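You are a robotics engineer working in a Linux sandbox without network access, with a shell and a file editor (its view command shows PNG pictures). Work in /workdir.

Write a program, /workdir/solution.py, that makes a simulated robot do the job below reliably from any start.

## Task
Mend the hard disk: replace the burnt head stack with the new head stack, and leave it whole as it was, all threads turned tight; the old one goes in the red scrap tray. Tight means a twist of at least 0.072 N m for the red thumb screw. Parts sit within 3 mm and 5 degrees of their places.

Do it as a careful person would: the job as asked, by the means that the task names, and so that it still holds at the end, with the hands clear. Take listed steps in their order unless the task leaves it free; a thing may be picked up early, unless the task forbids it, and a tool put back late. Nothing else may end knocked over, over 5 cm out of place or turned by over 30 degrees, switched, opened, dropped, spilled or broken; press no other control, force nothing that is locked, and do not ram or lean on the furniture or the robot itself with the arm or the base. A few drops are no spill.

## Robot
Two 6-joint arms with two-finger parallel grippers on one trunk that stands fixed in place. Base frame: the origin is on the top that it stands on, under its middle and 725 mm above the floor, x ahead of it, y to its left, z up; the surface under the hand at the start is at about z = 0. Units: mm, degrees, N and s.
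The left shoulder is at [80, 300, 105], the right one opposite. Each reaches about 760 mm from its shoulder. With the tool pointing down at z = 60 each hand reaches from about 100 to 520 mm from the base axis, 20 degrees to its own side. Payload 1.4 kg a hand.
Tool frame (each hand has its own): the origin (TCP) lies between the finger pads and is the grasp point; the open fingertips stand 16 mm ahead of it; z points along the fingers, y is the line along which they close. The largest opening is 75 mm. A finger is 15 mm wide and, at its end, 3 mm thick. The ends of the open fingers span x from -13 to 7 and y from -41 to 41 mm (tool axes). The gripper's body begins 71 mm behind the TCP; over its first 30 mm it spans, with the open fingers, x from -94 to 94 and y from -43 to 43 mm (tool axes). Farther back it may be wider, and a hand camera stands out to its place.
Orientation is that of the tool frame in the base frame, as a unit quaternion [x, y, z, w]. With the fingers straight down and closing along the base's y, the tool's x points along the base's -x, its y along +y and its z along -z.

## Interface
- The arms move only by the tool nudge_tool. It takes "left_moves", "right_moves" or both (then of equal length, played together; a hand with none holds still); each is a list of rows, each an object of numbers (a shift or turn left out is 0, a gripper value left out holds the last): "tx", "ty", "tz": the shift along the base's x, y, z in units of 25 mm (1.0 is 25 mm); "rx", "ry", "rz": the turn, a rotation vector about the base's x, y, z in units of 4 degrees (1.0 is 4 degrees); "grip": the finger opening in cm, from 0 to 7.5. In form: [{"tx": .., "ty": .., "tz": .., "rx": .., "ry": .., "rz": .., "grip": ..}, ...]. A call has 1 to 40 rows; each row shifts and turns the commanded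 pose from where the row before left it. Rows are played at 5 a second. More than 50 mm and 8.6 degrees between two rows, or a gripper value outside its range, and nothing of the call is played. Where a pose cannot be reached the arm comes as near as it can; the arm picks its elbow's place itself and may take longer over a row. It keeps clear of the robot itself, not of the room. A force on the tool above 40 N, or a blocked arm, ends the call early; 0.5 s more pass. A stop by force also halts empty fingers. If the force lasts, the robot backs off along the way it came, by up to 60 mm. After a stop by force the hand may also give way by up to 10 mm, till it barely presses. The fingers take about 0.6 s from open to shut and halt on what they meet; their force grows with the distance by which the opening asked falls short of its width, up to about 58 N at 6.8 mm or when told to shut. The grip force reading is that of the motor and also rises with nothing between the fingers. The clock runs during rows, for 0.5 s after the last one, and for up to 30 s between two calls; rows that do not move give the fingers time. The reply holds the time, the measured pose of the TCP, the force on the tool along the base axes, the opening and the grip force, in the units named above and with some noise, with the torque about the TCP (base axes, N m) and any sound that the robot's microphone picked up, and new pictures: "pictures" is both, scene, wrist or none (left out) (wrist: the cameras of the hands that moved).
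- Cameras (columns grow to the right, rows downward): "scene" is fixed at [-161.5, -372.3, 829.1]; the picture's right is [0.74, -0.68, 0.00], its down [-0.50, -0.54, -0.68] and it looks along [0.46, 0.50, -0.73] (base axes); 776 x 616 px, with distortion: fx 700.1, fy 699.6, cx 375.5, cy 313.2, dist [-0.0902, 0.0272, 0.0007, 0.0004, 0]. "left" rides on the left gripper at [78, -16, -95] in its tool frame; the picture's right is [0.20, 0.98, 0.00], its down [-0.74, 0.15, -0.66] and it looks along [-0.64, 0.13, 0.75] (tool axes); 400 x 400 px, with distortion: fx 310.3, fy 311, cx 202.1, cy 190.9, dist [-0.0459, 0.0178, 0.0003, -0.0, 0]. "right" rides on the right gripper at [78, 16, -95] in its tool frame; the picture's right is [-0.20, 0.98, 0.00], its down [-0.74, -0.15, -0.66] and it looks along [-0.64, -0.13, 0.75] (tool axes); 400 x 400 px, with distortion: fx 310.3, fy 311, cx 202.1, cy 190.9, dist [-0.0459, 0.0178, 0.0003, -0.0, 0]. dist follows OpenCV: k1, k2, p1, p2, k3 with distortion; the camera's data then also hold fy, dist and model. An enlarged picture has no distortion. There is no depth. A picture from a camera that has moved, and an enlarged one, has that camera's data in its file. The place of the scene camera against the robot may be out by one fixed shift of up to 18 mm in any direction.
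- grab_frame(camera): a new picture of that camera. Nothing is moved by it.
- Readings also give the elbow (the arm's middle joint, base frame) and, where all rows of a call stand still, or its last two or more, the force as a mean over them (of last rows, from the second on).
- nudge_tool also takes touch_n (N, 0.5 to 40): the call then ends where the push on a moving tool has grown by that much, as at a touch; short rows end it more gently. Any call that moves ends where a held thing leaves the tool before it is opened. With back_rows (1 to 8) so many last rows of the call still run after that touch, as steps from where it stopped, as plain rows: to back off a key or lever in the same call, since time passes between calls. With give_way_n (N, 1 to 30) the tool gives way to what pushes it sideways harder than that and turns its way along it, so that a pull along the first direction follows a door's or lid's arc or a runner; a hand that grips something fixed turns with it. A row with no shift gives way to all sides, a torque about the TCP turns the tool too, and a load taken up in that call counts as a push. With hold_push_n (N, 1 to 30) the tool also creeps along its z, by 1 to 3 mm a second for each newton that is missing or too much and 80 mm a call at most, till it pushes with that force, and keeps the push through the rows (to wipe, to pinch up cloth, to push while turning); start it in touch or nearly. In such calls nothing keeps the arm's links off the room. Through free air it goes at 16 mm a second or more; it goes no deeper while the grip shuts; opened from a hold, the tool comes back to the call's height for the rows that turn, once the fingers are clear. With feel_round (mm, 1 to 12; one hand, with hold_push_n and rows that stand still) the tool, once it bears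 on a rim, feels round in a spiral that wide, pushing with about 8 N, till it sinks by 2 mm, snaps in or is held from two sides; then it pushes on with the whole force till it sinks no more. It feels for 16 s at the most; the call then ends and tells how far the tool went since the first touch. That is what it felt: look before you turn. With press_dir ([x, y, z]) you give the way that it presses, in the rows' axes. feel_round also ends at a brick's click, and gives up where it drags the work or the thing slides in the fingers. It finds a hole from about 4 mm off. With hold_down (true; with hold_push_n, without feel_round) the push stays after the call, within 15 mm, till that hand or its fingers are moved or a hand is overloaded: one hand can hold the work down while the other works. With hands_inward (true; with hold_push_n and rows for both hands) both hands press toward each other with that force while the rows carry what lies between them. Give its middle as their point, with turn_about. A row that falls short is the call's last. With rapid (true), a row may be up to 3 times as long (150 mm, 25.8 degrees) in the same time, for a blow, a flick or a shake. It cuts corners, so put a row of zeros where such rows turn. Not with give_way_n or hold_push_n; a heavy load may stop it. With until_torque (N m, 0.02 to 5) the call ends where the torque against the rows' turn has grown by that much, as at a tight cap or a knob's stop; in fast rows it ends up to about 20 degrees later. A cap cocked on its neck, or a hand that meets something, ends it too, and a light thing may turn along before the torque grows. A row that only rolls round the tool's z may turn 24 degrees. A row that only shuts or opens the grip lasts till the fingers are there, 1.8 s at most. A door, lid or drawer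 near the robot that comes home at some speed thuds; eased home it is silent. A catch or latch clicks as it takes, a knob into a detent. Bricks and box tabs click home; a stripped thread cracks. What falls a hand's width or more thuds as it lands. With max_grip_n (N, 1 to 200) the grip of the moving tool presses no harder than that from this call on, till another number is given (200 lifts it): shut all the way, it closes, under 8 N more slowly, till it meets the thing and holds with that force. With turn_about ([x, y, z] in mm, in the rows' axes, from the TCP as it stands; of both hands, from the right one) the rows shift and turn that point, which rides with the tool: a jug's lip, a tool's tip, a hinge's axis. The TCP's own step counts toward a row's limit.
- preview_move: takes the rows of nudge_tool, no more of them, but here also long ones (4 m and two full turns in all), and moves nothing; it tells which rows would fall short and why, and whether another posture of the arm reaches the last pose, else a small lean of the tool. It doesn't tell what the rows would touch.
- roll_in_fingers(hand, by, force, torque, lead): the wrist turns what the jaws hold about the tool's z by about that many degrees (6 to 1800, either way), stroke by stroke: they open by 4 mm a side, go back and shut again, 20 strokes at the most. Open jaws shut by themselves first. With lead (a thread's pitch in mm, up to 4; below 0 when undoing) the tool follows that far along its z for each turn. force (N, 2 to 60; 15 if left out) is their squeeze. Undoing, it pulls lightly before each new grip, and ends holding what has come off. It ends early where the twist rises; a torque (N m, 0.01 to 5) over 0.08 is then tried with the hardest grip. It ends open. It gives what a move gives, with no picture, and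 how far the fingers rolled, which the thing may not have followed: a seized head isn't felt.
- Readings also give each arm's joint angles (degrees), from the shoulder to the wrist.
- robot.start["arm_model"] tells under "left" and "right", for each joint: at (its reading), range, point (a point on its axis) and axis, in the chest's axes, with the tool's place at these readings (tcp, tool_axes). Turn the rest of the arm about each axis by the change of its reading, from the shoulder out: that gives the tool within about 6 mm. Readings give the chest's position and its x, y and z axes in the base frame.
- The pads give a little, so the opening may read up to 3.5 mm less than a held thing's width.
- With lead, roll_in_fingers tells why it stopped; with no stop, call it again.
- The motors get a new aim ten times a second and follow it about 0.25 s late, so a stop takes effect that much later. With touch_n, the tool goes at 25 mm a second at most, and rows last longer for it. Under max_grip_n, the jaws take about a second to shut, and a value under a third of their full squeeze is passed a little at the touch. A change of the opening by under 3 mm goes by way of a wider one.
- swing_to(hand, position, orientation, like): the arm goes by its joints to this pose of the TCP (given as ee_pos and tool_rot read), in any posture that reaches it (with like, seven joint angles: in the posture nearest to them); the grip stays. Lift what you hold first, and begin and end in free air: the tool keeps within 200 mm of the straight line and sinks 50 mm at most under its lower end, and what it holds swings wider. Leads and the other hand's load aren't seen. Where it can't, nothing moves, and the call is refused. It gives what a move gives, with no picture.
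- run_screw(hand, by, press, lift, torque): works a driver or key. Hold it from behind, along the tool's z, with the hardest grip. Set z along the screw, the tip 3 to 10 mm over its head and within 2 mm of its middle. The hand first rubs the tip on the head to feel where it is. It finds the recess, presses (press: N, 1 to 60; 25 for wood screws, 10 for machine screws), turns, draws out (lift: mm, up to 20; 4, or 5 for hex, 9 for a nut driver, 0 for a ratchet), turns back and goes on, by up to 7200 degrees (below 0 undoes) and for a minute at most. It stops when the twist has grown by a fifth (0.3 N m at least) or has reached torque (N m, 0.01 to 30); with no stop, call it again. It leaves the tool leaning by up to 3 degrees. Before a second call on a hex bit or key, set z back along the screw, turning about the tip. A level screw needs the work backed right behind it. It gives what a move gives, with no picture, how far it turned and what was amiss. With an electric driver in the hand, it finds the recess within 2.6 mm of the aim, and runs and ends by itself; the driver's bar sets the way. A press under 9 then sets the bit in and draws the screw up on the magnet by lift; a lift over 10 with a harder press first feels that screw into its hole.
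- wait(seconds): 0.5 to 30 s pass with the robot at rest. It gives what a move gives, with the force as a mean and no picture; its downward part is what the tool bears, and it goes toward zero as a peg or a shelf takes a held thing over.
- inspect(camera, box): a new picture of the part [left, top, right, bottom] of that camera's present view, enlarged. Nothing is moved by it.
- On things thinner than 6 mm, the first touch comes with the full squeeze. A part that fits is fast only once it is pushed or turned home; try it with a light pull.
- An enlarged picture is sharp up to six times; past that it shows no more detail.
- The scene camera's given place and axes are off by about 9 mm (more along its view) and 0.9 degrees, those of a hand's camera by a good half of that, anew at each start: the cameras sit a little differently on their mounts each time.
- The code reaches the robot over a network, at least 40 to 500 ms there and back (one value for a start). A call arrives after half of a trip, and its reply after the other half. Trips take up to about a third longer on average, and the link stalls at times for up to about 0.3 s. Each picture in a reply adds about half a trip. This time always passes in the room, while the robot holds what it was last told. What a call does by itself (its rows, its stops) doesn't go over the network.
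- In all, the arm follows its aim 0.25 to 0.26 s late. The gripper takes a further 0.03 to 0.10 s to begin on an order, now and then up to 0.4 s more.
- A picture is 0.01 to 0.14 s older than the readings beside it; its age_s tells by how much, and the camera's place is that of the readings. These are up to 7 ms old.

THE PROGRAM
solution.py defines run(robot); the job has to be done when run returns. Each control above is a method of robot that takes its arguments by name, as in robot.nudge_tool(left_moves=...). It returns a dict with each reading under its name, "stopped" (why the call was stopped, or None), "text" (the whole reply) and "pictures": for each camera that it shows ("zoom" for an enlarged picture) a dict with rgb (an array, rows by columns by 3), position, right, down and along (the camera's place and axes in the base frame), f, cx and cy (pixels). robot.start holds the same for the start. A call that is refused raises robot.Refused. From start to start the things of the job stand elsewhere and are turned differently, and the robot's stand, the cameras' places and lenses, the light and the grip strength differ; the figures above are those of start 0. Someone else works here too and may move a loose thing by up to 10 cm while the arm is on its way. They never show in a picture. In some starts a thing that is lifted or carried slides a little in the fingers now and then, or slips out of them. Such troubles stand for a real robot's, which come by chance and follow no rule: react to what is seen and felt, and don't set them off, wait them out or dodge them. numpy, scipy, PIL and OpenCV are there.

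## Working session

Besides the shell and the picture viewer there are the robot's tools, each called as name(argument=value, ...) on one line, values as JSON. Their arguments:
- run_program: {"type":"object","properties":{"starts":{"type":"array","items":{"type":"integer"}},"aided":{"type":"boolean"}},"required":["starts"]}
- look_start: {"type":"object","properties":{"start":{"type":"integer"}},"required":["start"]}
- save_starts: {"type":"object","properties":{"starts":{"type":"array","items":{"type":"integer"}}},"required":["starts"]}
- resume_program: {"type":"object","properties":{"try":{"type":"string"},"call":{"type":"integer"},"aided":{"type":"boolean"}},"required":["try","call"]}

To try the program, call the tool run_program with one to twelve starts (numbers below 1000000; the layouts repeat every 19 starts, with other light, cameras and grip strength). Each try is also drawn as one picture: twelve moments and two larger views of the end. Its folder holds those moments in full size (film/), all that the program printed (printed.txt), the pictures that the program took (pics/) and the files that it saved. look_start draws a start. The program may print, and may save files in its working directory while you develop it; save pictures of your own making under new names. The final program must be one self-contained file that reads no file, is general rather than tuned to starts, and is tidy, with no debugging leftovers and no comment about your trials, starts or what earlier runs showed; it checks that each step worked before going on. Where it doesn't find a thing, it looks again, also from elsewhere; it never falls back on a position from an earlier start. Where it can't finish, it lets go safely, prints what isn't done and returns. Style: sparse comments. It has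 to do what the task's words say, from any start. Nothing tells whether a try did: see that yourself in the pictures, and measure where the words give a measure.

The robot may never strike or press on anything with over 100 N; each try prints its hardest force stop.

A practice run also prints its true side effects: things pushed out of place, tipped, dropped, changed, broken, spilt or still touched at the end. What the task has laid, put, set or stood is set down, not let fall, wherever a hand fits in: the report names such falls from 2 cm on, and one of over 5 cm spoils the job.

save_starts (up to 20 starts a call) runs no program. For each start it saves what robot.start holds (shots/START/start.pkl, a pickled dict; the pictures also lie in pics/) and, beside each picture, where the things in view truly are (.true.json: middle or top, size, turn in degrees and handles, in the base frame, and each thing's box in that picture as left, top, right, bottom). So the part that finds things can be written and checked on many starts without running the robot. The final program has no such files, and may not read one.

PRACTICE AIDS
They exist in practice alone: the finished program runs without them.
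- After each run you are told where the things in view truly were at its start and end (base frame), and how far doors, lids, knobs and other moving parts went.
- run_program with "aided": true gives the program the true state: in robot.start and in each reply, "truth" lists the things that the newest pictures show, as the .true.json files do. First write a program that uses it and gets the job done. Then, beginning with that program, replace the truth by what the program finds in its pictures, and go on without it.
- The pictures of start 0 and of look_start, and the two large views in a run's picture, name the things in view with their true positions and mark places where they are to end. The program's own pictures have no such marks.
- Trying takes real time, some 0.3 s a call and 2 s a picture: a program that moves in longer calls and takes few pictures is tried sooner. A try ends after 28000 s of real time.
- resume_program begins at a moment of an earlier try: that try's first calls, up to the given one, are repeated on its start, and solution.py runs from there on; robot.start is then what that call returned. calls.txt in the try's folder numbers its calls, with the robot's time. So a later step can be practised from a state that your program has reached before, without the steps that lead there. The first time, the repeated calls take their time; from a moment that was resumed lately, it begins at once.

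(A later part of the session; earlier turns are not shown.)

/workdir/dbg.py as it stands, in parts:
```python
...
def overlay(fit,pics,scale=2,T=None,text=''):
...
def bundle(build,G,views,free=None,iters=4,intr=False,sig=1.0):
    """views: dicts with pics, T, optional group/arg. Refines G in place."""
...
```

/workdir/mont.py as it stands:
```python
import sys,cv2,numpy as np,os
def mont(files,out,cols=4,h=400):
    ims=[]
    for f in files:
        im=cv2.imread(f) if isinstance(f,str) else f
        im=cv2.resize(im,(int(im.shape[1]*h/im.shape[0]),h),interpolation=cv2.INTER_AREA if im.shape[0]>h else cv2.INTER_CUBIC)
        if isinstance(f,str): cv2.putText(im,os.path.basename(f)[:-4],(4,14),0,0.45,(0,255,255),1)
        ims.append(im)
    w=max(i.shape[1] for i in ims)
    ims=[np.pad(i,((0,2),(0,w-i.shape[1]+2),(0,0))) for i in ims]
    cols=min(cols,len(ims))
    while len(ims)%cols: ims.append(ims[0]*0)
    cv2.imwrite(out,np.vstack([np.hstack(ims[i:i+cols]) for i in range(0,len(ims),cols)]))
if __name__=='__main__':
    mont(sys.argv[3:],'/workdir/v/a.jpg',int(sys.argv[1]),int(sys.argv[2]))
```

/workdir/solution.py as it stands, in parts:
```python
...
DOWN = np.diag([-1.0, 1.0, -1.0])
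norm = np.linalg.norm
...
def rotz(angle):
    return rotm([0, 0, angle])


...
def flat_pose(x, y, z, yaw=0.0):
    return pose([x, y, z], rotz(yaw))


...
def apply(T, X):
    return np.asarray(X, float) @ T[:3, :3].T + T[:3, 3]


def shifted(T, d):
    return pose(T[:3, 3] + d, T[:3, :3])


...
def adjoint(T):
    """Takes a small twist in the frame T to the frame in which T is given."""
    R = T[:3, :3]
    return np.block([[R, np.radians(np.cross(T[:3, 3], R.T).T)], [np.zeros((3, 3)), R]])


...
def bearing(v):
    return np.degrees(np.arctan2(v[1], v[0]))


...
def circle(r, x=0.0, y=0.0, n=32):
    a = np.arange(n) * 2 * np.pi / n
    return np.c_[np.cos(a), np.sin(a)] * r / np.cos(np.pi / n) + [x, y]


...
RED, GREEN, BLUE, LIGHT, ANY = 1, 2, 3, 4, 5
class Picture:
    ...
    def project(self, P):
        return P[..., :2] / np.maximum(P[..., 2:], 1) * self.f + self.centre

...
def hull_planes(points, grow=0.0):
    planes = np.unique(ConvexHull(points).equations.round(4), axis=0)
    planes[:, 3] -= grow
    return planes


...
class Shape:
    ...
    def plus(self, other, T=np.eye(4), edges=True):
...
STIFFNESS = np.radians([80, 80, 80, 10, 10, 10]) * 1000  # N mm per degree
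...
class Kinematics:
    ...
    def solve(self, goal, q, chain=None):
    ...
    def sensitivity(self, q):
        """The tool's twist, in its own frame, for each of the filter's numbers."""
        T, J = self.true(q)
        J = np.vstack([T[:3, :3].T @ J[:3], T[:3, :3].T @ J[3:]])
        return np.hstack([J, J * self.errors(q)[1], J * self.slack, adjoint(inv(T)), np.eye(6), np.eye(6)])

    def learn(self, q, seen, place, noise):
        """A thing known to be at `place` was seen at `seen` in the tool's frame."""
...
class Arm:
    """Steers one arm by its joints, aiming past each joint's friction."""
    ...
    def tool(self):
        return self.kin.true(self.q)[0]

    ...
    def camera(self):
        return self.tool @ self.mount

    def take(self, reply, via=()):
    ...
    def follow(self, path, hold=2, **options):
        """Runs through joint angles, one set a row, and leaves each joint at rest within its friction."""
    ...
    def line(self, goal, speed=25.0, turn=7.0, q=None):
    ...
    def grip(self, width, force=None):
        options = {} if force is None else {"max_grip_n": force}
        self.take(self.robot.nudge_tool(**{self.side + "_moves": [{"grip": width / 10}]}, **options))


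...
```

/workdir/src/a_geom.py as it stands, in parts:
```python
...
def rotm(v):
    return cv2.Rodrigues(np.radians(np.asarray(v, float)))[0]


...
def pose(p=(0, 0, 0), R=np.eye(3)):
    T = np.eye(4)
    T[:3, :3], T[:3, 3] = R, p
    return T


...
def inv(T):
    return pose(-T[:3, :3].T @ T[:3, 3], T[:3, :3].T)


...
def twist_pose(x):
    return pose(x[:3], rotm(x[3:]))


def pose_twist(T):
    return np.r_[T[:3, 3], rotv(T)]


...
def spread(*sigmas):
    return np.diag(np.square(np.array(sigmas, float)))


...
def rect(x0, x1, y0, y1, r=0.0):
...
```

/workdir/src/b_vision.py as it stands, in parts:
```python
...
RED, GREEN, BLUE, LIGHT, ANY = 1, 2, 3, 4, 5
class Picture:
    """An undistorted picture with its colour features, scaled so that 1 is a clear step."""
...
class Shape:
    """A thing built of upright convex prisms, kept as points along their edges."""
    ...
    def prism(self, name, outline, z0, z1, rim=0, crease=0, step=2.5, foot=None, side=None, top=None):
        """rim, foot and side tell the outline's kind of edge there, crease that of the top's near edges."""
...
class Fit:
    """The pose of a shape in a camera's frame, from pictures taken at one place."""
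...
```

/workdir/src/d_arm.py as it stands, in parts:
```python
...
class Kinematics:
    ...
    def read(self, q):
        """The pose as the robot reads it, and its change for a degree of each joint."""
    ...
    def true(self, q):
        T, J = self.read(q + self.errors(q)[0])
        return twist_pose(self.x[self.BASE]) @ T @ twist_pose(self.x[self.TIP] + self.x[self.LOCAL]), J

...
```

View /workdir/start0/pics/000_scene.png

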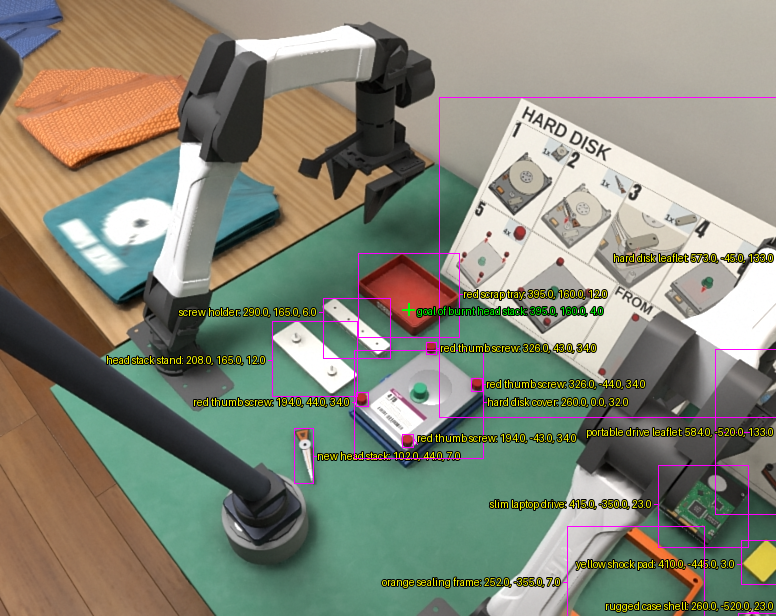

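```bash
cd /workdir && ls shots/0/pics runs/008_start1 && python3 -c "
import json
t=json.load(open([f for f in __import__('glob').glob('shots/0/pics/*scene*.true.json')][0]))
for o in (t if isinstance(t,list) else t.get('things',t)): print(o)
"; cat runs/008_start1/calls.txt | head -5; cat runs/008_start1/log.txt | head; python3 -c "
import pickle
s=pickle.load(open('shots/0/start.pkl','rb'));print(s.keys());print(s['arm_model'])"
```

```text
runs/008_start1:
cal.pkl
calls.txt
film
film.png
log.txt
pics
printed.txt
solution.py

shots/0/pics:
000_left.json
000_left.png
000_left.true.json
000_right.json
000_right.png
000_right.true.json
000_scene.json
000_scene.png
000_scene.true.json
{'name': 'new head stack', 'centre': [102.0, 44.0, 7.0], 'size': [78.0, 39.0, 13.0], 'yaw': 82.0, 'tilt': 0, 'foot_top_z': [0.0, 13.0], 'box': [294, 428, 313, 483]}
{'name': 'hard disk cover', 'centre': [260.0, 0.0, 32.0], 'size': [102.0, 147.0, 35.0], 'yaw': -90.0, 'tilt': 0, 'foot_top_z': [14.0, 49.0], 'box': [354, 350, 483, 458]}
{'name': 'red thumb screw', 'centre': [194.0, 44.0, 34.0], 'size': [15.0, 15.0, 22.0], 'yaw': -90.0, 'tilt': 0, 'foot_top_z': [23.0, 45.0], 'box': [356, 392, 368, 406]}
{'name': 'red thumb screw', 'centre': [326.0, 43.0, 34.0], 'size': [15.0, 15.0, 22.0], 'yaw': -90.0, 'tilt': 0, 'foot_top_z': [23.0, 45.0], 'box': [426, 342, 436, 354]}
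{'name': 'red thumb screw', 'centre': [194.0, -43.0, 34.0], 'size': [15.0, 15.0, 22.0], 'yaw': -90.0, 'tilt': 0, 'foot_top_z': [23.0, 45.0], 'box': [402, 434, 413, 447]}
{'name': 'red thumb screw', 'centre': [326.0, -44.0, 34.0], 'size': [15.0, 15.0, 22.0], 'yaw': -90.0, 'tilt': 0, 'foot_top_z': [23.0, 45.0], 'box': [471, 378, 482, 391]}
{'name': 'red scrap tray', 'top': [395.0, 160.0, 4.0], 'size': [120.0, 90.0], 'yaw': -90.0}
{'name': 'slim laptop drive', 'centre': [415.0, -350.0, 23.0], 'size': [70.0, 100.0, 10.0], 'yaw': -90.0, 'tilt': 0, 'foot_top_z': [18.0, 28.0], 'box': [658, 465, 748, 547]}
{'name': 'red scrap tray', 'centre': [395.0, 160.0, 12.0], 'size': [130.0, 100.0, 24.0], 'yaw': -90.0, 'tilt': 0, 'foot_top_z': [0.0, 24.0], 'box': [358, 253, 459, 337]}
{'name': 'yellow shock pad', 'centre': [410.0, -445.0, 3.0], 'size': [30.0, 50.0, 6.0], 'yaw': -96.0, 'tilt': 0, 'foot_top_z': [0.0, 6.0], 'box': [741, 540, 781, 584]}
{'name': 'orange sealing frame', 'centre': [252.0, -355.0, 7.0], 'size': [108.0, 152.0, 13.0], 'yaw': -88.0, 'tilt': 0, 'foot_top_z': [0.0, 13.0], 'box': [567, 526, 704, 639]}
{'name': 'screw holder', 'centre': [290.0, 165.0, 6.0], 'size': [128.0, 26.0, 12.0], 'yaw': -90.0, 'tilt': 0, 'foot_top_z': [0.0, 12.0], 'box': [323, 298, 390, 358]}
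{'name': 'head stack stand', 'centre': [208.0, 165.0, 12.0], 'size': [140.0, 50.0, 23.0], 'yaw': -90.0, 'tilt': 0, 'foot_top_z': [0.0, 23.0], 'box': [272, 321, 357, 396]}
{'name': 'rugged case shell', 'centre': [260.0, -520.0, 23.0], 'size': [108.0, 152.0, 36.0], 'yaw': -90.0, 'tilt': 0, 'foot_top_z': [5.0, 42.0], 'box': [738, 613, 779, 634]}
{'name': 'portable drive leaflet', 'centre': [584.0, -520.0, 133.0], 'size': [420.0, 193.0, 265.0], 'yaw': -90.0, 'tilt': 0, 'foot_top_z': [0.0, 265.0], 'box': [715, 349, 784, 514]}
{'name': 'hard disk leaflet', 'centre': [573.0, -45.0, 133.0], 'size': [420.0, 193.0, 265.0], 'yaw': -89.0, 'tilt': 0, 'foot_top_z': [0.0, 265.0], 'box': [439, 97, 783, 417]}
1 1.4 s swing_to
2 2.3 s nudge_tool
3 2.6 s inspect
4 3.0 s inspect
5 4.4 s nudge_tool
clock: 1.4
left_ee_pos: [246.7, 396.7, 93.1]
left_tool_rot: [-0.244, 0.97, -0.004, -0.013]
left_wrist_force: [2.2, 0.2, 1.6]
left_ft_torque: [-0.04, 0.1, 0.06]
left_opening: 74.9
left_grasp_force: 0.0
left_joint angles: [-27.6, -1.8, 0.0, 114.0, 69.5, 89.9, 0.7]
left_elbow: [70.1, 305.0, 368.9]
righ [ 0.13  0.52 -0.88  2.05 -0.11  0.7 ]
dict_keys(['stopped', 'text', 'clock', 'left_ee_pos', 'left_tool_rot', 'left_wrist_force', 'left_ft_torque', 'left_opening', 'left_grasp_force', 'left_joint angles', 'left_elbow', 'right_ee_pos', 'right_tool_rot', 'right_wrist_force', 'right_ft_torque', 'right_opening', 'right_grasp_force', 'right_joint angles', 'right_elbow', 'chest position', 'chest axes', 'pictures', 'arm_model'])
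{'left': {'at': [0.64, 25.13, 0.0, 76.81, 78.72, 89.11, 0.89], 'range': [[-148.0, 173.0], [-88.0, 118.0], [0.0, 0.0], [2.0, 175.0], [-88.0, 88.0], [2.0, 178.0], [-118.0, 118.0]], 'point': [[60.0, 300.0, -40.9], [80.0, 299.8, 0.0], [80.0, 299.8, 0.0], [192.1, 298.5, 239.1], [444.2, 295.7, 247.1], [482.8, 295.3, 172.7], [442.9, 295.2, 137.8]], 'axis': [[0.0, 0.0, -1.0], [0.0111, 0.9999, 0.0], [0.0, 0.0, 0.0], [0.0111, 0.9999, 0.0], [0.0111, 0.9999, 0.0], [0.9999, -0.0111, -0.0113], [0.0115, 0.0153, 0.9998]], 'slides': [False, False, False, False, False, False, False], 'tcp': [397.4, 293.0, 7.3], 'tool_axes': [[-0.9999, -0.0044, 0.0116], [-0.0046, 0.9999, -0.0153], [-0.0115, -0.0153, -0.9998]]}, 'right': {'at': [0.46, 25.82, 0.0, 73.8, 81.29, 89.25, 0.78], 'range': [[-148.0, 173.0], [-88.0, 118.0], [0.0, 0.0], [2.0, 175.0], [-88.0, 88.0], [2.0, 178.0], [-118.0, 118.0]], 'point': [[60.0, -300.0, -40.9], [80.0, -299.8, 0.0], [80.0, -299.8, 0.0], [195.0, -298.9, 237.7], [446.6, -296.9, 255.9], [484.9, -296.6, 181.3], [444.8, -296.5, 146.6]], 'axis': [[0.0, 0.0, 1.0], [-0.008, 1.0, 0.0], [0.0, 0.0, 0.0], [-0.008, 1.0, 0.0], [-0.008, 1.0, 0.0], [-0.9998, -0.008, 0.0159], [-0.016, 0.0129, -0.9998]], 'slides': [False, False, False, False, False, False, False], 'tcp': [398.7, -294.5, 16.3], 'tool_axes': [[-0.9999, 0.0057, 0.0161], [0.0059, 0.9999, 0.0128], [-0.016, 0.0129, -0.9998]]}}
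```

```bash
cd /workdir && ls runs/002_start1/pics | head -40; ls runs/006_start3/pics | wc -l
```

```text
000_left.json
000_left.png
000_right.json
000_right.png
000_scene.json
000_scene.png
001_zoom.json
001_zoom.png
002_zoom.json
002_zoom.png
003_zoom.json
003_zoom.png
004_zoom.json
004_zoom.png
005_zoom.json
005_zoom.png
006_zoom.json
006_zoom.png
007_zoom.json
007_zoom.png
008_zoom.json
008_zoom.png
009_zoom.json
009_zoom.png
38
```

```bash
cd /workdir && cat > exp/fing.py <<'E'
exec(open('exp/geo1.py').read().split("if __name")[0])
G=dict(b0=-5.5,f0=5.8,t0=2.95,z1=-11,b1=-29,f1=6,t1=7.8,z0=15.8,i0=0,i1=0)
def fing(g,o):
    s=Shape()
    for k in (-1,1):
        R=[rect(g['b%d'%i],g['f%d'%i],*sorted([k*(o/2+g['i%d'%i]),k*(o/2+g['t%d'%i])])) for i in range(2)]
        s.prism('tip',R[1],g['z1'],g['z0'],-LIGHT,step=1.0,foot=0,top=R[0])
    return s
views=[]
for st in (1,4,9):
    for side,o,M,shot in pickle.load(open(f'runs/008_start{st}/cal.pkl','rb'))['pics']:
        p=Picture(shot);f=Fit([p],fing(G,o),inv(M),spread(4,4,4,.01,.01,.01))
        views.append(dict(pics=[p],T=f.T,arg=(round(o,1),),cov=spread(4,4,4,.1,.1,.1),M=M,fixed=True,tag=(st,side,o)))
for k in range(3):
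    bundle(fing,G,views,[k for k in G if k not in('f0','z0','i0','z1')],iters=4,sig=2)
    for v in views: v['T']=pose(v['fit'].T[:3,3],inv(v['M'])[:3,:3])
for v in views[:30]:
    f=Fit(v['pics'],fing(G,*v['arg']),inv(v['M']),spread(4,4,4,.3,.3,.3));print(v['tag'],pose_twist(inv(v['M'])@inv(f.T)),round(f.share,2))
mont([overlay(v['fit'],v['pics'],1.25)[0] for v in views[5:10]+views[20:23]],'v/a.jpg',4,500)
res=pickle.load(open('exp/geo2.pkl','rb'));M=pose([77.92,-16.22,-95.79],rotm([-34.34,-27.97,74.65]))
for st,m in zip(res,[[1.55,-.97,.73,-.14,-.23,-.18],[-5.51,-.93,-3.23,-.04,-.3,.09],[-1.57,5.82,3.95,.21,-.04,.17],[.63,-.97,-8.27,.73,.02,-.06]]):
    Mm=M@twist_pose(np.array(m));print(st,np.mean([pose_twist(Mm@Fit([Picture(r['shot'])],fing(G,75.1),inv(Mm),spread(4,4,4,.3,.3,.3)).T) for r in res[st][:5]],0))
E
python3 exp/fing.py
```

```text
median px 0.228
b0=-5.71, t0=2.93, b1=-28.81(±0.2), f1=5.87, t1=7.69, i1=0.39
median px 0.236
b0=-5.76, t0=2.93, b1=-29.08(±0.2), f1=5.85, t1=7.70, i1=0.47
median px 0.234
b0=-5.77, t0=2.92, b1=-29.11(±0.2), f1=5.85, t1=7.70, i1=0.49
(1, 'left', 74.9) [ 1.3  -0.82 -4.41  0.18 -0.04 -0.19] 0.95
(1, 'left', 74.9) [ 1.21 -0.46 -4.71  0.28 -0.02 -0.23] 0.94
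(1, 'left', 45.0) [ 0.94 -0.41 -4.95  0.25  0.09 -0.23] 0.76
(1, 'left', 20.0) [ 1.13 -0.17 -6.47  0.13 -0.01 -0.2 ] 0.77
(1, 'left', 8.1) [ 0.93 -0.61 -5.97  0.05  0.08 -0.37] 0.61
(1, 'right', 74.9) [-1.86 -1.42 -2.64 -0.05  0.08  0.05] 0.96
(1, 'right', 74.9) [-2.02 -1.47 -2.71 -0.1   0.14  0.08] 0.96
(1, 'right', 45.0) [-2.32 -1.47 -3.03 -0.14  0.25  0.17] 0.99
(1, 'right', 20.0) [-2.29 -1.33 -3.11 -0.09  0.22  0.33] 0.99
(1, 'right', 8.1) [-2.4  -1.08 -4.5  -0.09  0.26  0.34] 0.98
(4, 'left', 75.2) [-1.75  4.    5.58  0.1   0.01  0.21] 0.72
(4, 'left', 75.2) [-1.73  4.28  5.39  0.2  -0.    0.24] 0.72
(4, 'left', 44.8) [-1.34  4.05  5.8   0.1  -0.17  0.05] 0.6
(4, 'left', 20.0) [-1.52  4.03  5.29  0.06 -0.04 -0.04] 0.89
(4, 'left', 8.0) [-1.19  4.02  5.93  0.1  -0.16  0.03] 0.81
(4, 'right', 75.2) [ 2.1  -4.19  4.53  0.01 -0.11 -0.23] 0.99
(4, 'right', 75.2) [ 2.13 -4.09  4.44  0.01 -0.12 -0.25] 0.99
(4, 'right', 44.8) [ 2.27 -4.32  5.14 -0.09 -0.17 -0.18] 0.99
(4, 'right', 20.0) [ 2.49 -3.77  4.23  0.07 -0.26  0.01] 0.96
(4, 'right', 8.0) [ 2.36 -3.6   3.75  0.11 -0.2   0.06] 0.95
(9, 'left', 75.0) [-4.56  0.25  1.48 -0.11 -0.01  0.03] 0.8
(9, 'left', 75.0) [-4.72  0.33  1.15 -0.18  0.03  0.02] 0.77
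(9, 'left', 44.9) [-4.87  0.56  1.21 -0.14  0.1  -0.07] 0.66
(9, 'left', 19.9) [-3.96  0.38  1.27 -0.2  -0.24 -0.31] 0.94
(9, 'left', 8.0) [-3.69  1.01 -0.63 -0.11 -0.38 -0.29] 0.88
(9, 'right', 75.0) [ 0.71  8.77  3.94 -0.09 -0.14 -0.44] 1.0
(9, 'right', 75.0) [ 0.79  8.84  3.75 -0.14 -0.17 -0.44] 0.99
(9, 'right', 44.9) [ 1.17  8.76  3.89 -0.18 -0.3  -0.43] 0.95
(9, 'right', 19.9) [ 1.18  9.11  3.71 -0.08 -0.3  -0.25] 0.97
(9, 'right', 8.0) [ 1.06  9.65  2.14 -0.01 -0.24 -0.2 ] 0.96
0 [ 0.01 -0.09 -0.62 -0.05 -0.02  0.04]
3 [-0.    0.14 -2.01  0.02 -0.04 -0.05]
4 [ 0.03 -0.16 -2.62  0.05 -0.06 -0.11]
6 [ 0.24 -0.38  0.06  0.09 -0.01 -0.15]
```

View /workdir/v/a.jpg

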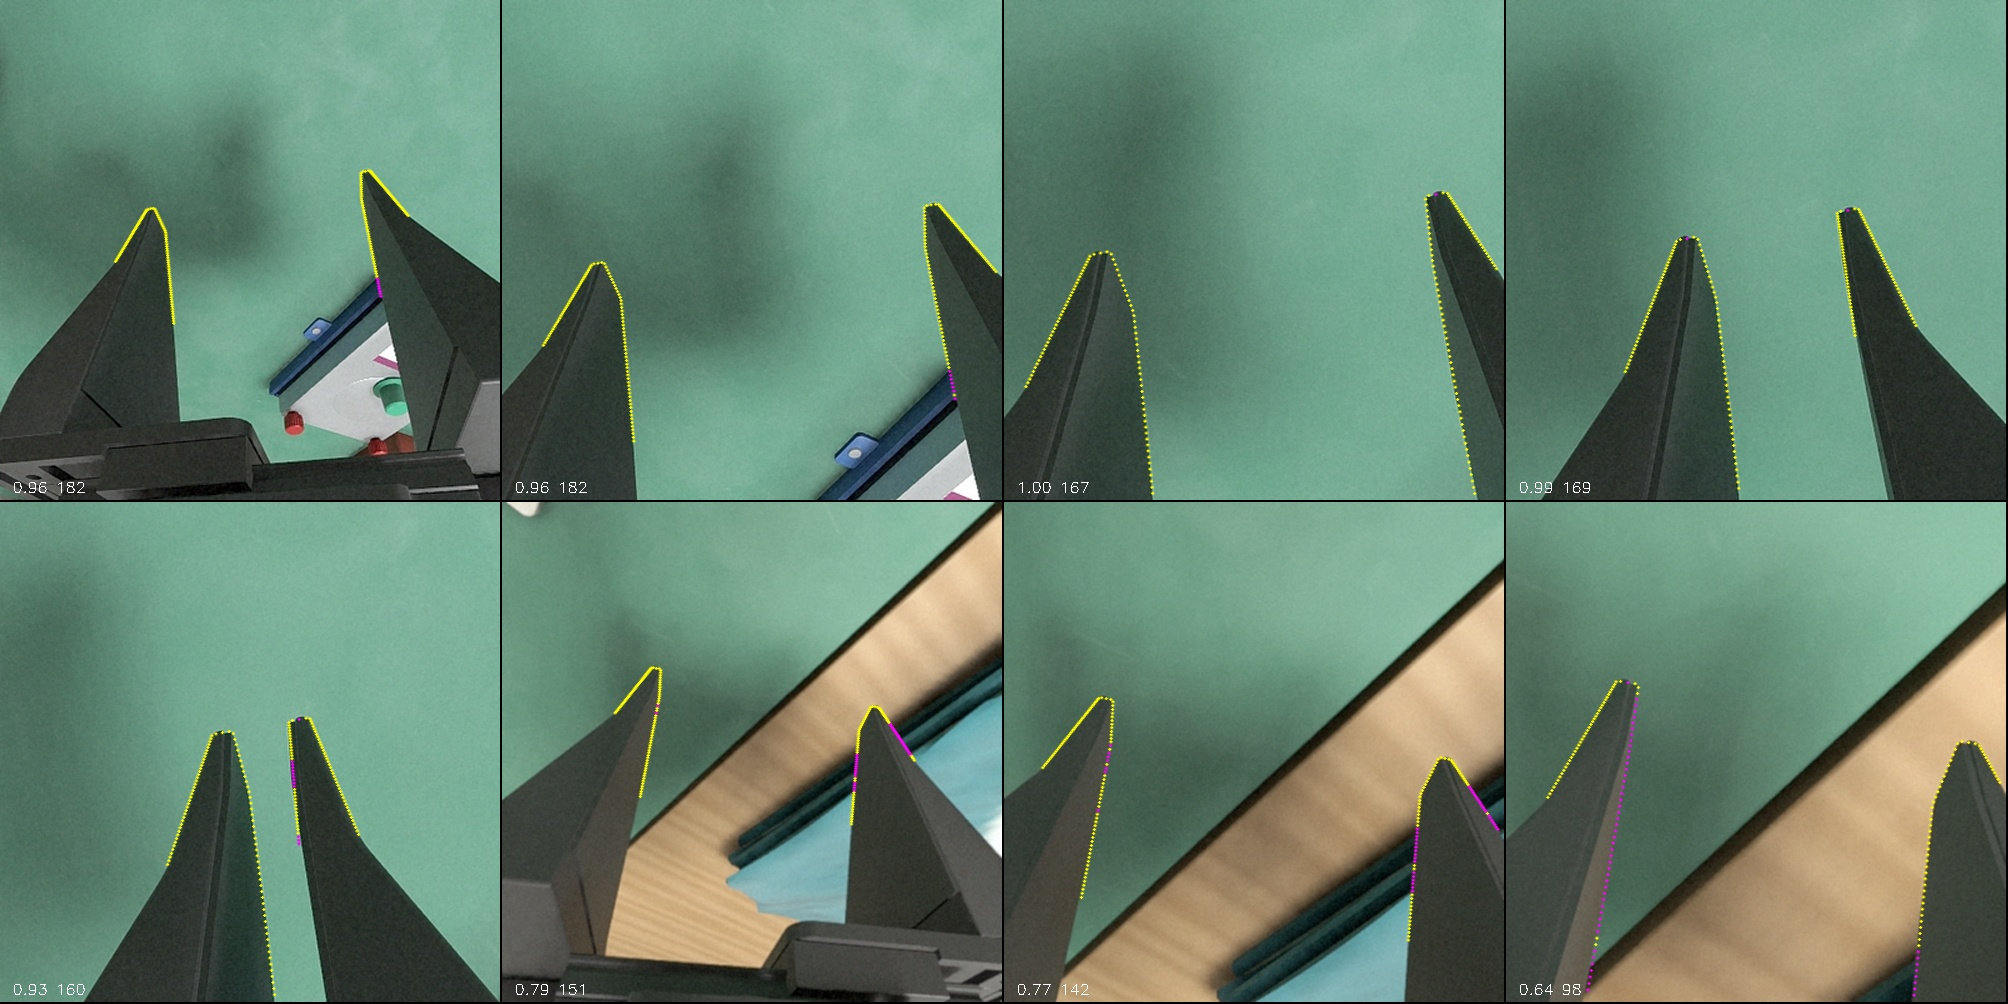

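```bash
cd /workdir && cat > src/c_models.py <<'E'
# ---------------------------------------------------------------- the things

TIP = 15.8
SCREW_SEATS = [(-66, 43.5), (66, -43.5), (-66, -43.5), (66, 43.5)]
COVER_TOP = 30.8


def fingers(opening, kind):
    shape = Shape()
    for k in (-1, 1):
        end = rect(-5.8, 5.8, *sorted(k * (opening / 2 + np.array([0, 2.9]))))
        knee = rect(-29.1, 5.8, *sorted(k * (opening / 2 + np.array([0.5, 7.7]))))
        shape.prism("finger", knee, -11, TIP, kind, step=1, foot=0, top=end)
    return shape


def hand_hulls(opening):
    hulls = [[[x, y, z] for x in (-94, 20) for y in (-60, 60) for z in (-66, -100)]]
    for k in (-1, 1):
        rings = [[[x, k * (opening / 2 + y), z] for x in xs for y in (0, thick)]
                 for xs, thick, z in (((-5.8, 5.8), 2.9, TIP), ((-29.1, 5.8), 7.7, -11), ((-82, 7), 34, -71))]
        hulls += [rings[0] + rings[1], rings[1] + rings[2]]
    return np.array(hulls, float)


def cradle():
    shape = Shape().prism("cradle", rect(-78.9, 78.9, -56.15, 56.15), 0, 11.1, BLUE, step=4)
    shape.prism("tab", rect(-11, 11, -69, 69), 0, 3)
    for y in (-63.4, 63.4):
        shape.prism("bolt", circle(2.95, 0, y, 12), 3.8, 3.8, LIGHT)
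    return shape


def cover():
    shape = Shape().prism("cover", rect(-73.3, 73.3, -50.6, 50.6), 13.2, COVER_TOP, -GREEN, step=4, foot=LIGHT, side=0)
    shape.prism("label", rect(-62.06, -24.56, -33.06, 33.06), COVER_TOP, COVER_TOP, LIGHT)
    shape.prism("stripe", rect(-24.56, -18.06, -33.06, 33.06), COVER_TOP, COVER_TOP, RED)
    shape.prism("knob", circle(9), 32.6, 47.9, GREEN, foot=0)
    return shape.prism("flange", circle(12.95), COVER_TOP, 32.6, GREEN)


def screw():
    return Shape().prism("head", circle(7.26), 34.45, 43.66, RED)


E
cat > dev.py <<'E'
import pickle,traceback,time
np.set_printoptions(precision=2,suppress=True,linewidth=200)
_f=open('log.txt','w');REC=[];SHOTS=[]
def log(*a): print(*[round(float(x),2) if isinstance(x,(float,np.floating)) else x for x in a],file=_f,flush=True)
class Rec:
    def __init__(s,r): s.r=r;s.start=r.start;s.Refused=r.Refused
    def __getattr__(s,k):
        fn=getattr(s.r,k)
        def call(**kw):
            out=fn(**kw);REC.append((k,kw,{a:b for a,b in out.items() if a!='pictures'}));return out
        return call
def dump(**kw): pickle.dump(dict(rec=REC,shots=SHOTS,**kw),open('rec.pkl','wb'))
def truth(rep,name): return [o for o in rep.get('truth',[]) if o['name']==name and 'centre' in o]
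def run(robot):
    try: main(Rec(robot))
    except Exception: log(traceback.format_exc());print('EXC',traceback.format_exc()[-300:])
    dump(start={a:b for a,b in robot.start.items() if a!='pictures'})
E
cat > build.sh <<'E'
#!/bin/bash
# usage: build.sh exp/x.py
cd /workdir; cat src/[a-d]_*.py > solution.py; sed -n '1,/^def bundle/p' dbg.py | head -n -1 >> solution.py; cat dev.py "$@" >> solution.py; python3 -m py_compile solution.py
E
chmod +x build.sh
cat > exp/base.py <<'E'
CLOSED=cradle().plus(cover())
for x,y in SCREW_SEATS: CLOSED=CLOSED.plus(screw(),flat_pose(x,y,0))
def shoot(a,box=(0,0,400,400),tag=''):
    rep=a.robot.inspect(camera=a.side,box=[int(b) for b in box]);shot=rep['pictures']['zoom']
    SHOTS.append(dict(tag=tag,shot=shot,q=a.q,cam=a.camera,mount=a.mount,opening=a.opening,side=a.side,truth=rep.get('truth')))
    p=Picture(shot);p.blockers=[hull_planes(apply(inv(a.mount),h),1.2) for h in hand_hulls(a.opening)];return p
def zoom(a,P,r,tag=''):
    c=apply(inv(a.camera),P);uv=c[:2]/c[2]*310+200;h=max(33,r/c[2]*310);uv=uv.clip(h,400-h)
    return shoot(a,[*(uv-h),*(uv+h)],tag)
def scene(robot,P,r,tag=''):
    s=Picture(robot.start['pictures']['scene']) if not hasattr(scene,'s') else scene.s
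    c=apply(inv(s.given),P);uv=s.project(c);h=np.array([776/616,1])*r/c[2]*s.f
    rep=robot.inspect(camera='scene',box=[int(b) for b in (*(uv-h).clip(0),*np.minimum(uv+h,[776,616]))]);SHOTS.append(dict(tag='scene '+tag,shot=rep['pictures']['zoom'],truth=rep.get('truth')));return rep
def cal_mount(a):
    pics=[shoot(a),shoot(a,[70,30,330,290])]
    for p in pics:p.blockers=[]
    f=Fit(pics,fingers(a.opening,-LIGHT),inv(a.mount),spread(4,4,4,.2,.2,.2))
    f=Fit(pics,fingers(a.opening,ANY),f.T,spread(2,2,2,.2,.2,.2),coarse=False)
    log('mount',pose_twist(inv(a.mount)@inv(f.T)),f.share);a.mount=inv(f.T)
def look(a,shape,W,tag='',learn=True):
    p=shoot(a,tag=tag);seen=inv(a.tool)@W;H=adjoint(inv(seen))@a.kin.sensitivity(a.q);cov=H@a.kin.cov@H.T+spread(1,1,1,.3,.3,.3)
    f=Fit([p],shape,inv(a.camera)@W,cov,tries=2500);f=Fit([p],shape,f.T,spread(3,3,3,2,2,2),coarse=False)
    log('look',tag,f.share,f.count,'miss',pose_twist(inv(W)@a.camera@f.T),'tcp',(W@inv(f.T)@inv(a.mount))[:3,3]-a.tool[:3,3])
    SHOTS[-1]['T']=f.T
    if f.share>.5 and learn:a.kin.learn(a.q,a.mount@f.T,W,f.cov+spread(.1,.1,.1,.03,.03,.03))
    return f
def toolpose(a,p,roll=0,lean=0): return pose(p,rotz(bearing(np.array(p)-a.foot)+roll)@DOWN@rotm([0,lean,0]))
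def go(a,T,n=1,**kw):
    for i in range(n):
        path=a.line(T,**kw);a.follow(path)
        e=pose_twist(inv(T)@a.tool)
        if norm(e[:3])<.5:break
    log('go',T[:3,3],i,e,'q',a.q)
def short(r,s): return (r['stopped'],r[s+'_ee_pos'],r[s+'_joint angles'],r[s+'_wrist_force'],r[s+'_ft_torque'],r[s+'_opening'],r[s+'_grasp_force'],r['clock'],[l for l in r['text'].split('\n') if not l.startswith(('left_','right_','chest','clock','truth'))])
def resync(a,dz=25):
    T=shifted(a.kin.read(a.q)[0],[0,0,dz])
    r=a.robot.swing_to(hand=a.side,position=T[:3,3].tolist(),orientation=Rotation.from_matrix(T[:3,:3]).as_quat().tolist());a.take(r);a.aim=a.kin.solve(T,a.q,a.kin.read)
def pull(a,r=None):
    r=r or a.reply;J=a.kin.read(a.q)[1]
    return -(np.degrees(J[:3]).T@r[a.side+'_wrist_force']+J[3:].T@r[a.side+'_ft_torque']*1000)/STIFFNESS
E
cat > exp/e9.py <<'E'
def main(robot):
    c=truth(robot.start,'hard disk cover')[0]['centre'];W=flat_pose(c[0],c[1],0)
    a=Arm(robot,'left');cal_mount(a)
    for d,roll in (([-10,20,100],0),([0,10,90],70),([-30,10,90],-70)):
        go(a,toolpose(a,apply(W,d),roll));look(a,CLOSED,W)
    S=apply(W,[-66,43.5,0]);a.grip(26)
    go(a,toolpose(a,S+[0,0,66]),3);look(a,CLOSED,W,'above')
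    go(a,toolpose(a,S+[0,0,49]),4);look(a,CLOSED,W,'at');zoom(a,S+[0,0,38],20,'at')
    r=robot.wait(seconds=1);log('pull',pull(a,r),a.aim-a.q)
    for i in range(7):
        r=robot.roll_in_fingers(hand='left',by=-360,lead=-0.7,force=25);a.take(r);log(*short(r,'left'))
        r=robot.wait(seconds=1);log('pull',pull(a,r),a.aim-a.q)
        look(a,CLOSED,W,'r%d'%i);zoom(a,S+[0,0,38],20,'r%d'%i);log([ (o['centre'],o['yaw'],o['tilt']) for o in truth(SHOTS[-1],'red thumb screw')])
        if a.opening<16:break
    r=robot.nudge_tool(left_moves=[{'tz':.3}]*4);a.take(r);log(*short(r,'left'))
    look(a,CLOSED,W,'up');zoom(a,apply(a.tool,[0,0,16]),20,'up');scene(robot,S+[0,0,40],70)
E
./build.sh exp/base.py exp/e9.py
```

```text
(no output)
```

run_program(starts=[12], aided=true)

```text
start 12: the program ran to its end; ended at 154 s after 32 calls; force stops 0; side effects: hd screw is still touched; picture: runs/009_start12/film.png
truly, at the start (base frame, mm): new head stack middle [345.0, -75.0, 7.0], turned 109.0 degrees; hard disk cover middle [260.0, 50.0, 32.0], turned -90.0 degrees; red thumb screw middle [194.0, 94.0, 34.0], turned -90.0 degrees; red thumb screw middle [326.0, 93.0, 34.0], turned -90.0 degrees; red thumb screw middle [194.0, 7.0, 34.0], turned -90.0 degrees; red thumb screw middle [326.0, 6.0, 34.0], turned -90.0 degrees; red scrap tray top [395.0, 210.0, 4.0], turned -90.0 degrees; slim laptop drive middle [415.0, -300.0, 23.0], turned -90.0 degrees; red scrap tray middle [395.0, 210.0, 12.0], turned -90.0 degrees; yellow shock pad middle [410.0, -395.0, 3.0], turned -96.0 degrees; screw holder middle [290.0, 215.0, 6.0], turned -90.0 degrees; orange sealing frame middle [252.0, -305.0, 7.0], turned -88.0 degrees; bridge board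 middle [390.0, -470.0, 8.0], turned -85.0 degrees; head stack stand middle [208.0, 215.0, 12.0], turned -90.0 degrees; rugged case shell middle [260.0, -470.0, 23.0], turned -90.0 degrees; portable drive leaflet middle [584.0, -470.0, 133.0], turned -90.0 degrees
truly, at the end (base frame, mm): new head stack middle [345.0, -75.0, 7.0], turned 109.0 degrees; hard disk cover middle [252.0, 55.0, 39.0], turned -94.0 degrees; red thumb screw middle [189.0, 102.0, 48.0], turned 10.0 degrees; red thumb screw middle [321.0, 94.0, 40.0], turned -94.0 degrees; red thumb screw middle [183.0, 16.0, 43.0], turned -94.0 degrees; red thumb screw middle [315.0, 7.0, 35.0], turned -94.0 degrees; red scrap tray top [395.0, 210.0, 4.0], turned -90.0 degrees; hard disk body middle [251.0, 56.0, 25.0], turned -94.0 degrees; slim laptop drive middle [415.0, -300.0, 23.0], turned -90.0 degrees; head stack stand middle [208.0, 215.0, 12.0], turned -90.0 degrees; yellow shock pad middle [410.0, -395.0, 3.0], turned -96.0 degrees; screw holder middle [290.0, 215.0, 6.0], turned -90.0 degrees; orange sealing frame middle [252.0, -305.0, 7.0], turned -88.0 degrees; bridge board middle [390.0, -470.0, 8.0], turned -85.0 degrees; red scrap tray middle [395.0, 210.0, 12.0], turned -90.0 degrees; rugged case shell middle [260.0, -470.0, 23.0], turned -90.0 degrees
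```

```bash
cd /workdir && cat runs/009*/log.txt
```

```text
mount [ 1.39 -2.85  1.75  0.07 -0.04  0.01] 0.99
go [250.  70. 100.] 0 [ 1.51  1.1   1.2  -0.05  0.65 -0.23] q [50.39 15.22 92.62 72.31 90.11  0.1 ]
look  0.96 462 miss [ 2.09  2.59 -2.17  1.32  0.39 -2.08] tcp [-3.52 -0.73  1.61]
go [260.  60.  90.] 0 [ 0.58  0.22  1.08 -0.32  0.02 -0.  ] q [43.1  14.21 96.53 70.12 90.7  61.  ]
look  0.81 334 miss [-1.34  0.77 -0.82  0.16  0.38 -0.  ] tcp [ 0.74 -0.53  0.79]
go [230.  60.  90.] 0 [ 0.69  0.22 -0.03  0.04 -0.09 -0.12] q [ 62.04   9.8  101.73  68.92  90.28 -64.79]
look  0.96 383 miss [ 0.52  1.23  0.87  0.32 -0.12  0.22] tcp [-0.29 -0.62 -0.86]
go [194.   93.5  66. ] 2 [ 0.18 -0.57  0.15  0.12  0.05  0.06] q [ 56.81   6.49 111.19  63.2   90.39  -2.2 ]
look above 0.97 340 miss [-0.51 -0.48  0.41  0.08 -0.13 -0.07] tcp [ 0.62  0.49 -0.31]
go [194.   93.5  49. ] 3 [ 1.93  0.07  1.03 -0.01  0.32 -0.03] q [ 57.03   7.49 114.3   59.41  90.68  -2.  ]
look at 0.99 305 miss [ 0.2   0.07  0.29 -0.05 -0.01  0.15] tcp [-0.07  0.07 -0.24]
pull [-0.15  0.11  0.26  1.03  0.87 -0.14] [ 0.17  0.05 -0.34 -0.03 -0.04 -0.02]
None [192.2, 92.3, 49.7] [47.5, -7.3, 0.0, 129.0, 59.2, 88.8, 116.5] [-0.8, 0.7, 1.3] [0.01, 0.05, -0.08] 74.8 0.1 103.7 ['fingers rolled: -102.0', 'strokes: 4']
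pull [ 0.02 -0.04 -0.44 -3.51 -0.26  0.65] [   9.69   14.86  -15.04    0.16    1.84 -118.51]
look r0 0.81 182 miss [ 0.75  0.19 -0.17  0.46  0.5   0.28] tcp [-0.98  0.55 -0.78]
[([194.0, 93.0, 34.0], 9.0, 0), ([326.0, 93.0, 34.0], -90.0, 0), ([194.0, 6.0, 34.0], -90.0, 0), ([326.0, 6.0, 34.0], -90.0, 0)]
the arm has no room for the strokes [196.9, 96.7, 47.9] [45.7, -5.9, 0.0, 128.1, 60.4, 88.3, 117.4] [1.2, -2.2, 1.3] [0.0, -0.12, -0.03] 14.0 25.1 148.4 ['fingers rolled: -3.0', 'strokes: 3', 'stopped: the arm has no room for the strokes']
pull [-0.11  0.49  1.18  6.03  0.58 -0.53] [  11.49   13.43  -14.2    -1.07    2.34 -119.41]
look r1 0.78 150 miss [ 0.16 -0.14  0.35 -0.06  0.03  0.18] tcp [-0.03  0.3  -0.33]
[([194.0, 93.0, 34.0], 10.0, 0), ([326.0, 93.0, 34.0], -90.0, 0), ([194.0, 6.0, 34.0], -90.0, 0), ([326.0, 6.0, 34.0], -90.0, 0)]
None [193.0, 103.3, 61.8] [45.6, -6.7, 0.0, 125.4, 66.0, 88.8, 117.3] [0.4, -1.2, -7.7] [0.17, 0.06, -0.03] 13.6 52.1 152.8 ["left joints allow a turn about the tool's z of: [250.0, 0.0]"]
look up 0.45 89 miss [-4.87  3.82  4.98  3.23 -2.62 -3.65] tcp [ 4.34 -4.74 -4.8 ]
```

View /workdir/runs/009_start12/film.png

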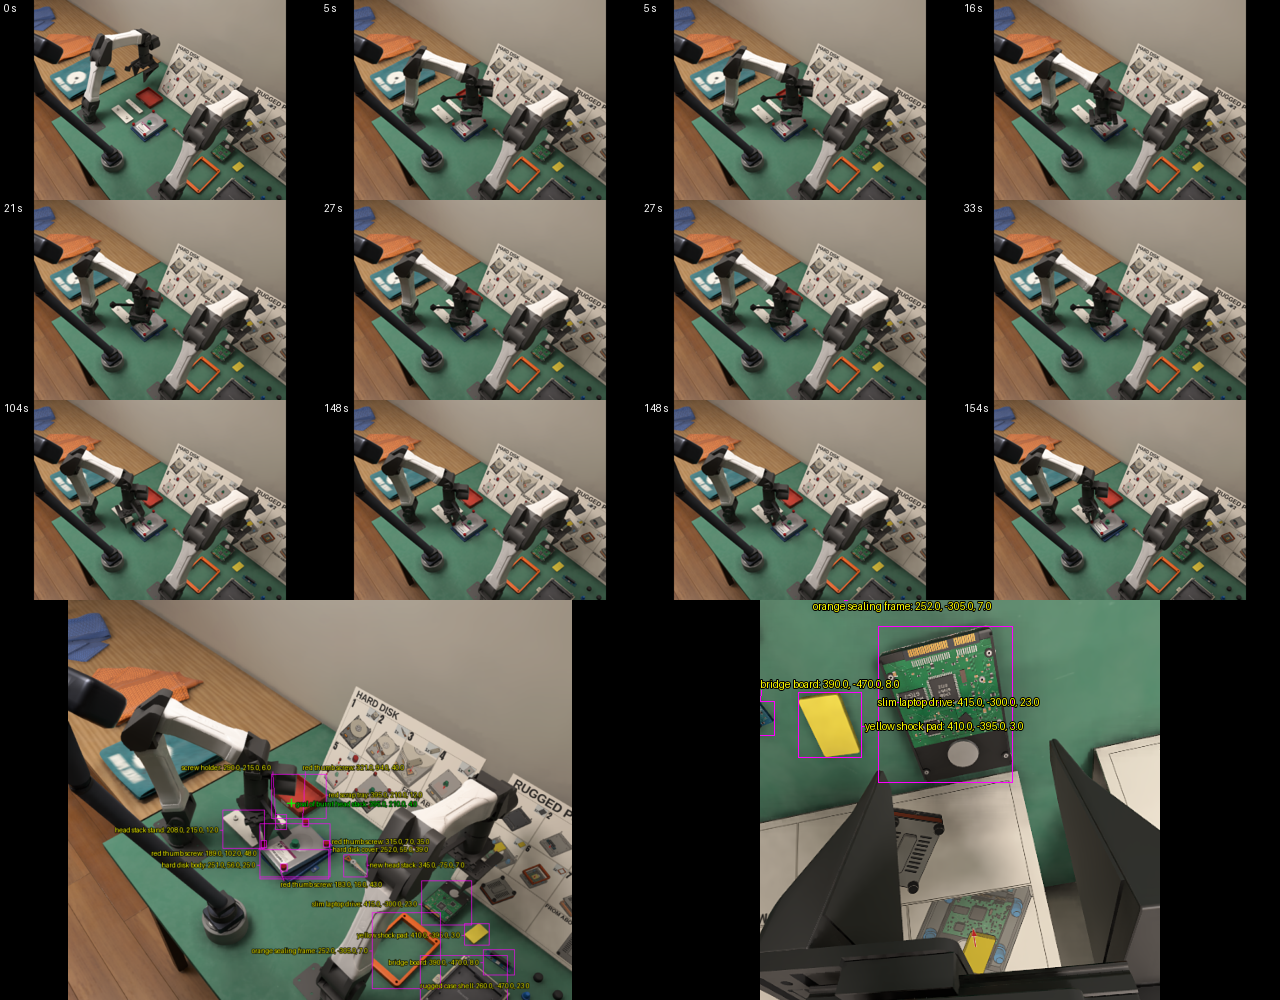

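```bash
cd /workdir && cat runs/009*/calls.txt | tail -16; python3 -c "
import pickle
D=pickle.load(open('runs/009_start12/rec.pkl','rb'))
for k,kw,r in D['rec']:
    if k=='roll_in_fingers': print(r['text'][:1500]);print(r.keys())
"; python3 mont.py 4 480 $(ls runs/009_start12/pics/*zoom.png | tail -8)
```

```text
17 32.9 s nudge_tool
18 33.1 s inspect
19 33.7 s inspect
20 35.6 s wait
21 103.7 s roll_in_fingers
22 105.5 s wait
23 105.8 s inspect
24 106.4 s inspect
25 148.4 s roll_in_fingers
26 150.2 s wait
27 150.5 s inspect
28 151.1 s inspect
29 152.8 s nudge_tool
30 153.1 s inspect
31 153.7 s inspect
32 154.2 s inspect
clock: 103.7
left_ee_pos: [192.2, 92.3, 49.7]
left_tool_rot: [-0.566, 0.824, 0.006, -0.012]
left_wrist_force: [-0.8, 0.7, 1.3]
left_mean force: [-1.25, 0.58, 1.26]
left_ft_torque: [0.01, 0.05, -0.08]
left_opening: 74.8
left_grasp_force: 0.1
left_joint angles: [47.5, -7.3, 0.0, 129.0, 59.2, 88.8, 116.5]
left_elbow: [50.9, 310.1, 366.9]
right_ee_pos: [398.7, -293.3, 121.4]
right_tool_rot: [0.003, 1.0, 0.006, -0.009]
right_wrist_force: [-0.1, -0.1, -0.6]
right_mean force: [-0.14, 0.09, -0.21]
right_ft_torque: [0.02, -0.02, -0.03]
right_opening: 75.2
right_grasp_force: 0.1
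right_joint angles: [0.7, 25.9, 0.0, 73.8, 81.3, 89.3, 1.0]
right_elbow: [195.1, -298.1, 343.0]
chest position: [0.2, -0.1, 105.1]
chest axes: [[1.0, 0.0, 0.0], [0.0, 1.0, 0.0], [0.0, 0.0, 1.0]]
fingers rolled: -102.0
strokes: 4
dict_keys(['stopped', 'text', 'clock', 'left_ee_pos', 'left_tool_rot', 'left_wrist_force', 'left_mean force', 'left_ft_torque', 'left_opening', 'left_grasp_force', 'left_joint angles', 'left_elbow', 'right_ee_pos', 'right_tool_rot', 'right_wrist_force', 'right_mean force', 'right_ft_torque', 'right_opening', 'right_grasp_force', 'right_joint angles', 'right_elbow', 'chest position', 'chest axes', 'fingers rolled', 'strokes', 'truth'])
clock: 148.4
left_ee_pos: [196.9, 96.7, 47.9]
left_tool_rot: [-0.585, 0.81, 0.021, -0.018]
left_wrist_force: [1.2, -2.2, 1.3]
left_ft_torque: [0.0, -0.12, -0.03]
left_opening: 14.0
left_grasp_force: 25.1
left_joint angles: [45.7, -5.9, 0.0, 128.1, 60.4, 88.3, 117.4]
left_elbow: [55.0, 305.0, 368.2]
right_ee_pos: [398.8, -293.2, 121.5]
right_tool_rot: [0.003, 1.0, 0.006, -0.008]
right_wrist_force: [-0.6, 0.0, 0.4]
right_ft_torque: [0.02, -0.03, -0.02]
right_opening: 75.2
right_grasp_force: 0.0
right_joint angles: [0.7, 25.9, 0.0, 73.7, 81.3, 89.3, 1.0]
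right_elbow: [195.1, -298.1, 343.0]
chest position: [0.2, -0.1, 105.1]
chest axes: [[1.0, 0.0, 0.0], [0.0, 1.0, 0.0], [0.0, 0.0, 1.0]]
fingers rolled: -3.0
strokes: 3
stopped: the arm has no room for the strokes
dict_keys(['stopped', 'text', 'clock', 'left_ee_pos', 'left_tool_rot', 'left_wrist_force', 'left_ft_torque', 'left_opening', 'left_grasp_force', 'left_joint angles', 'left_elbow', 'right_ee_pos', 'right_tool_rot', 'right_wrist_force', 'right_ft_torque', 'right_opening', 'right_grasp_force', 'right_joint angles', 'right_elbow', 'chest position', 'chest axes', 'fingers rolled', 'strokes', 'truth'])
```

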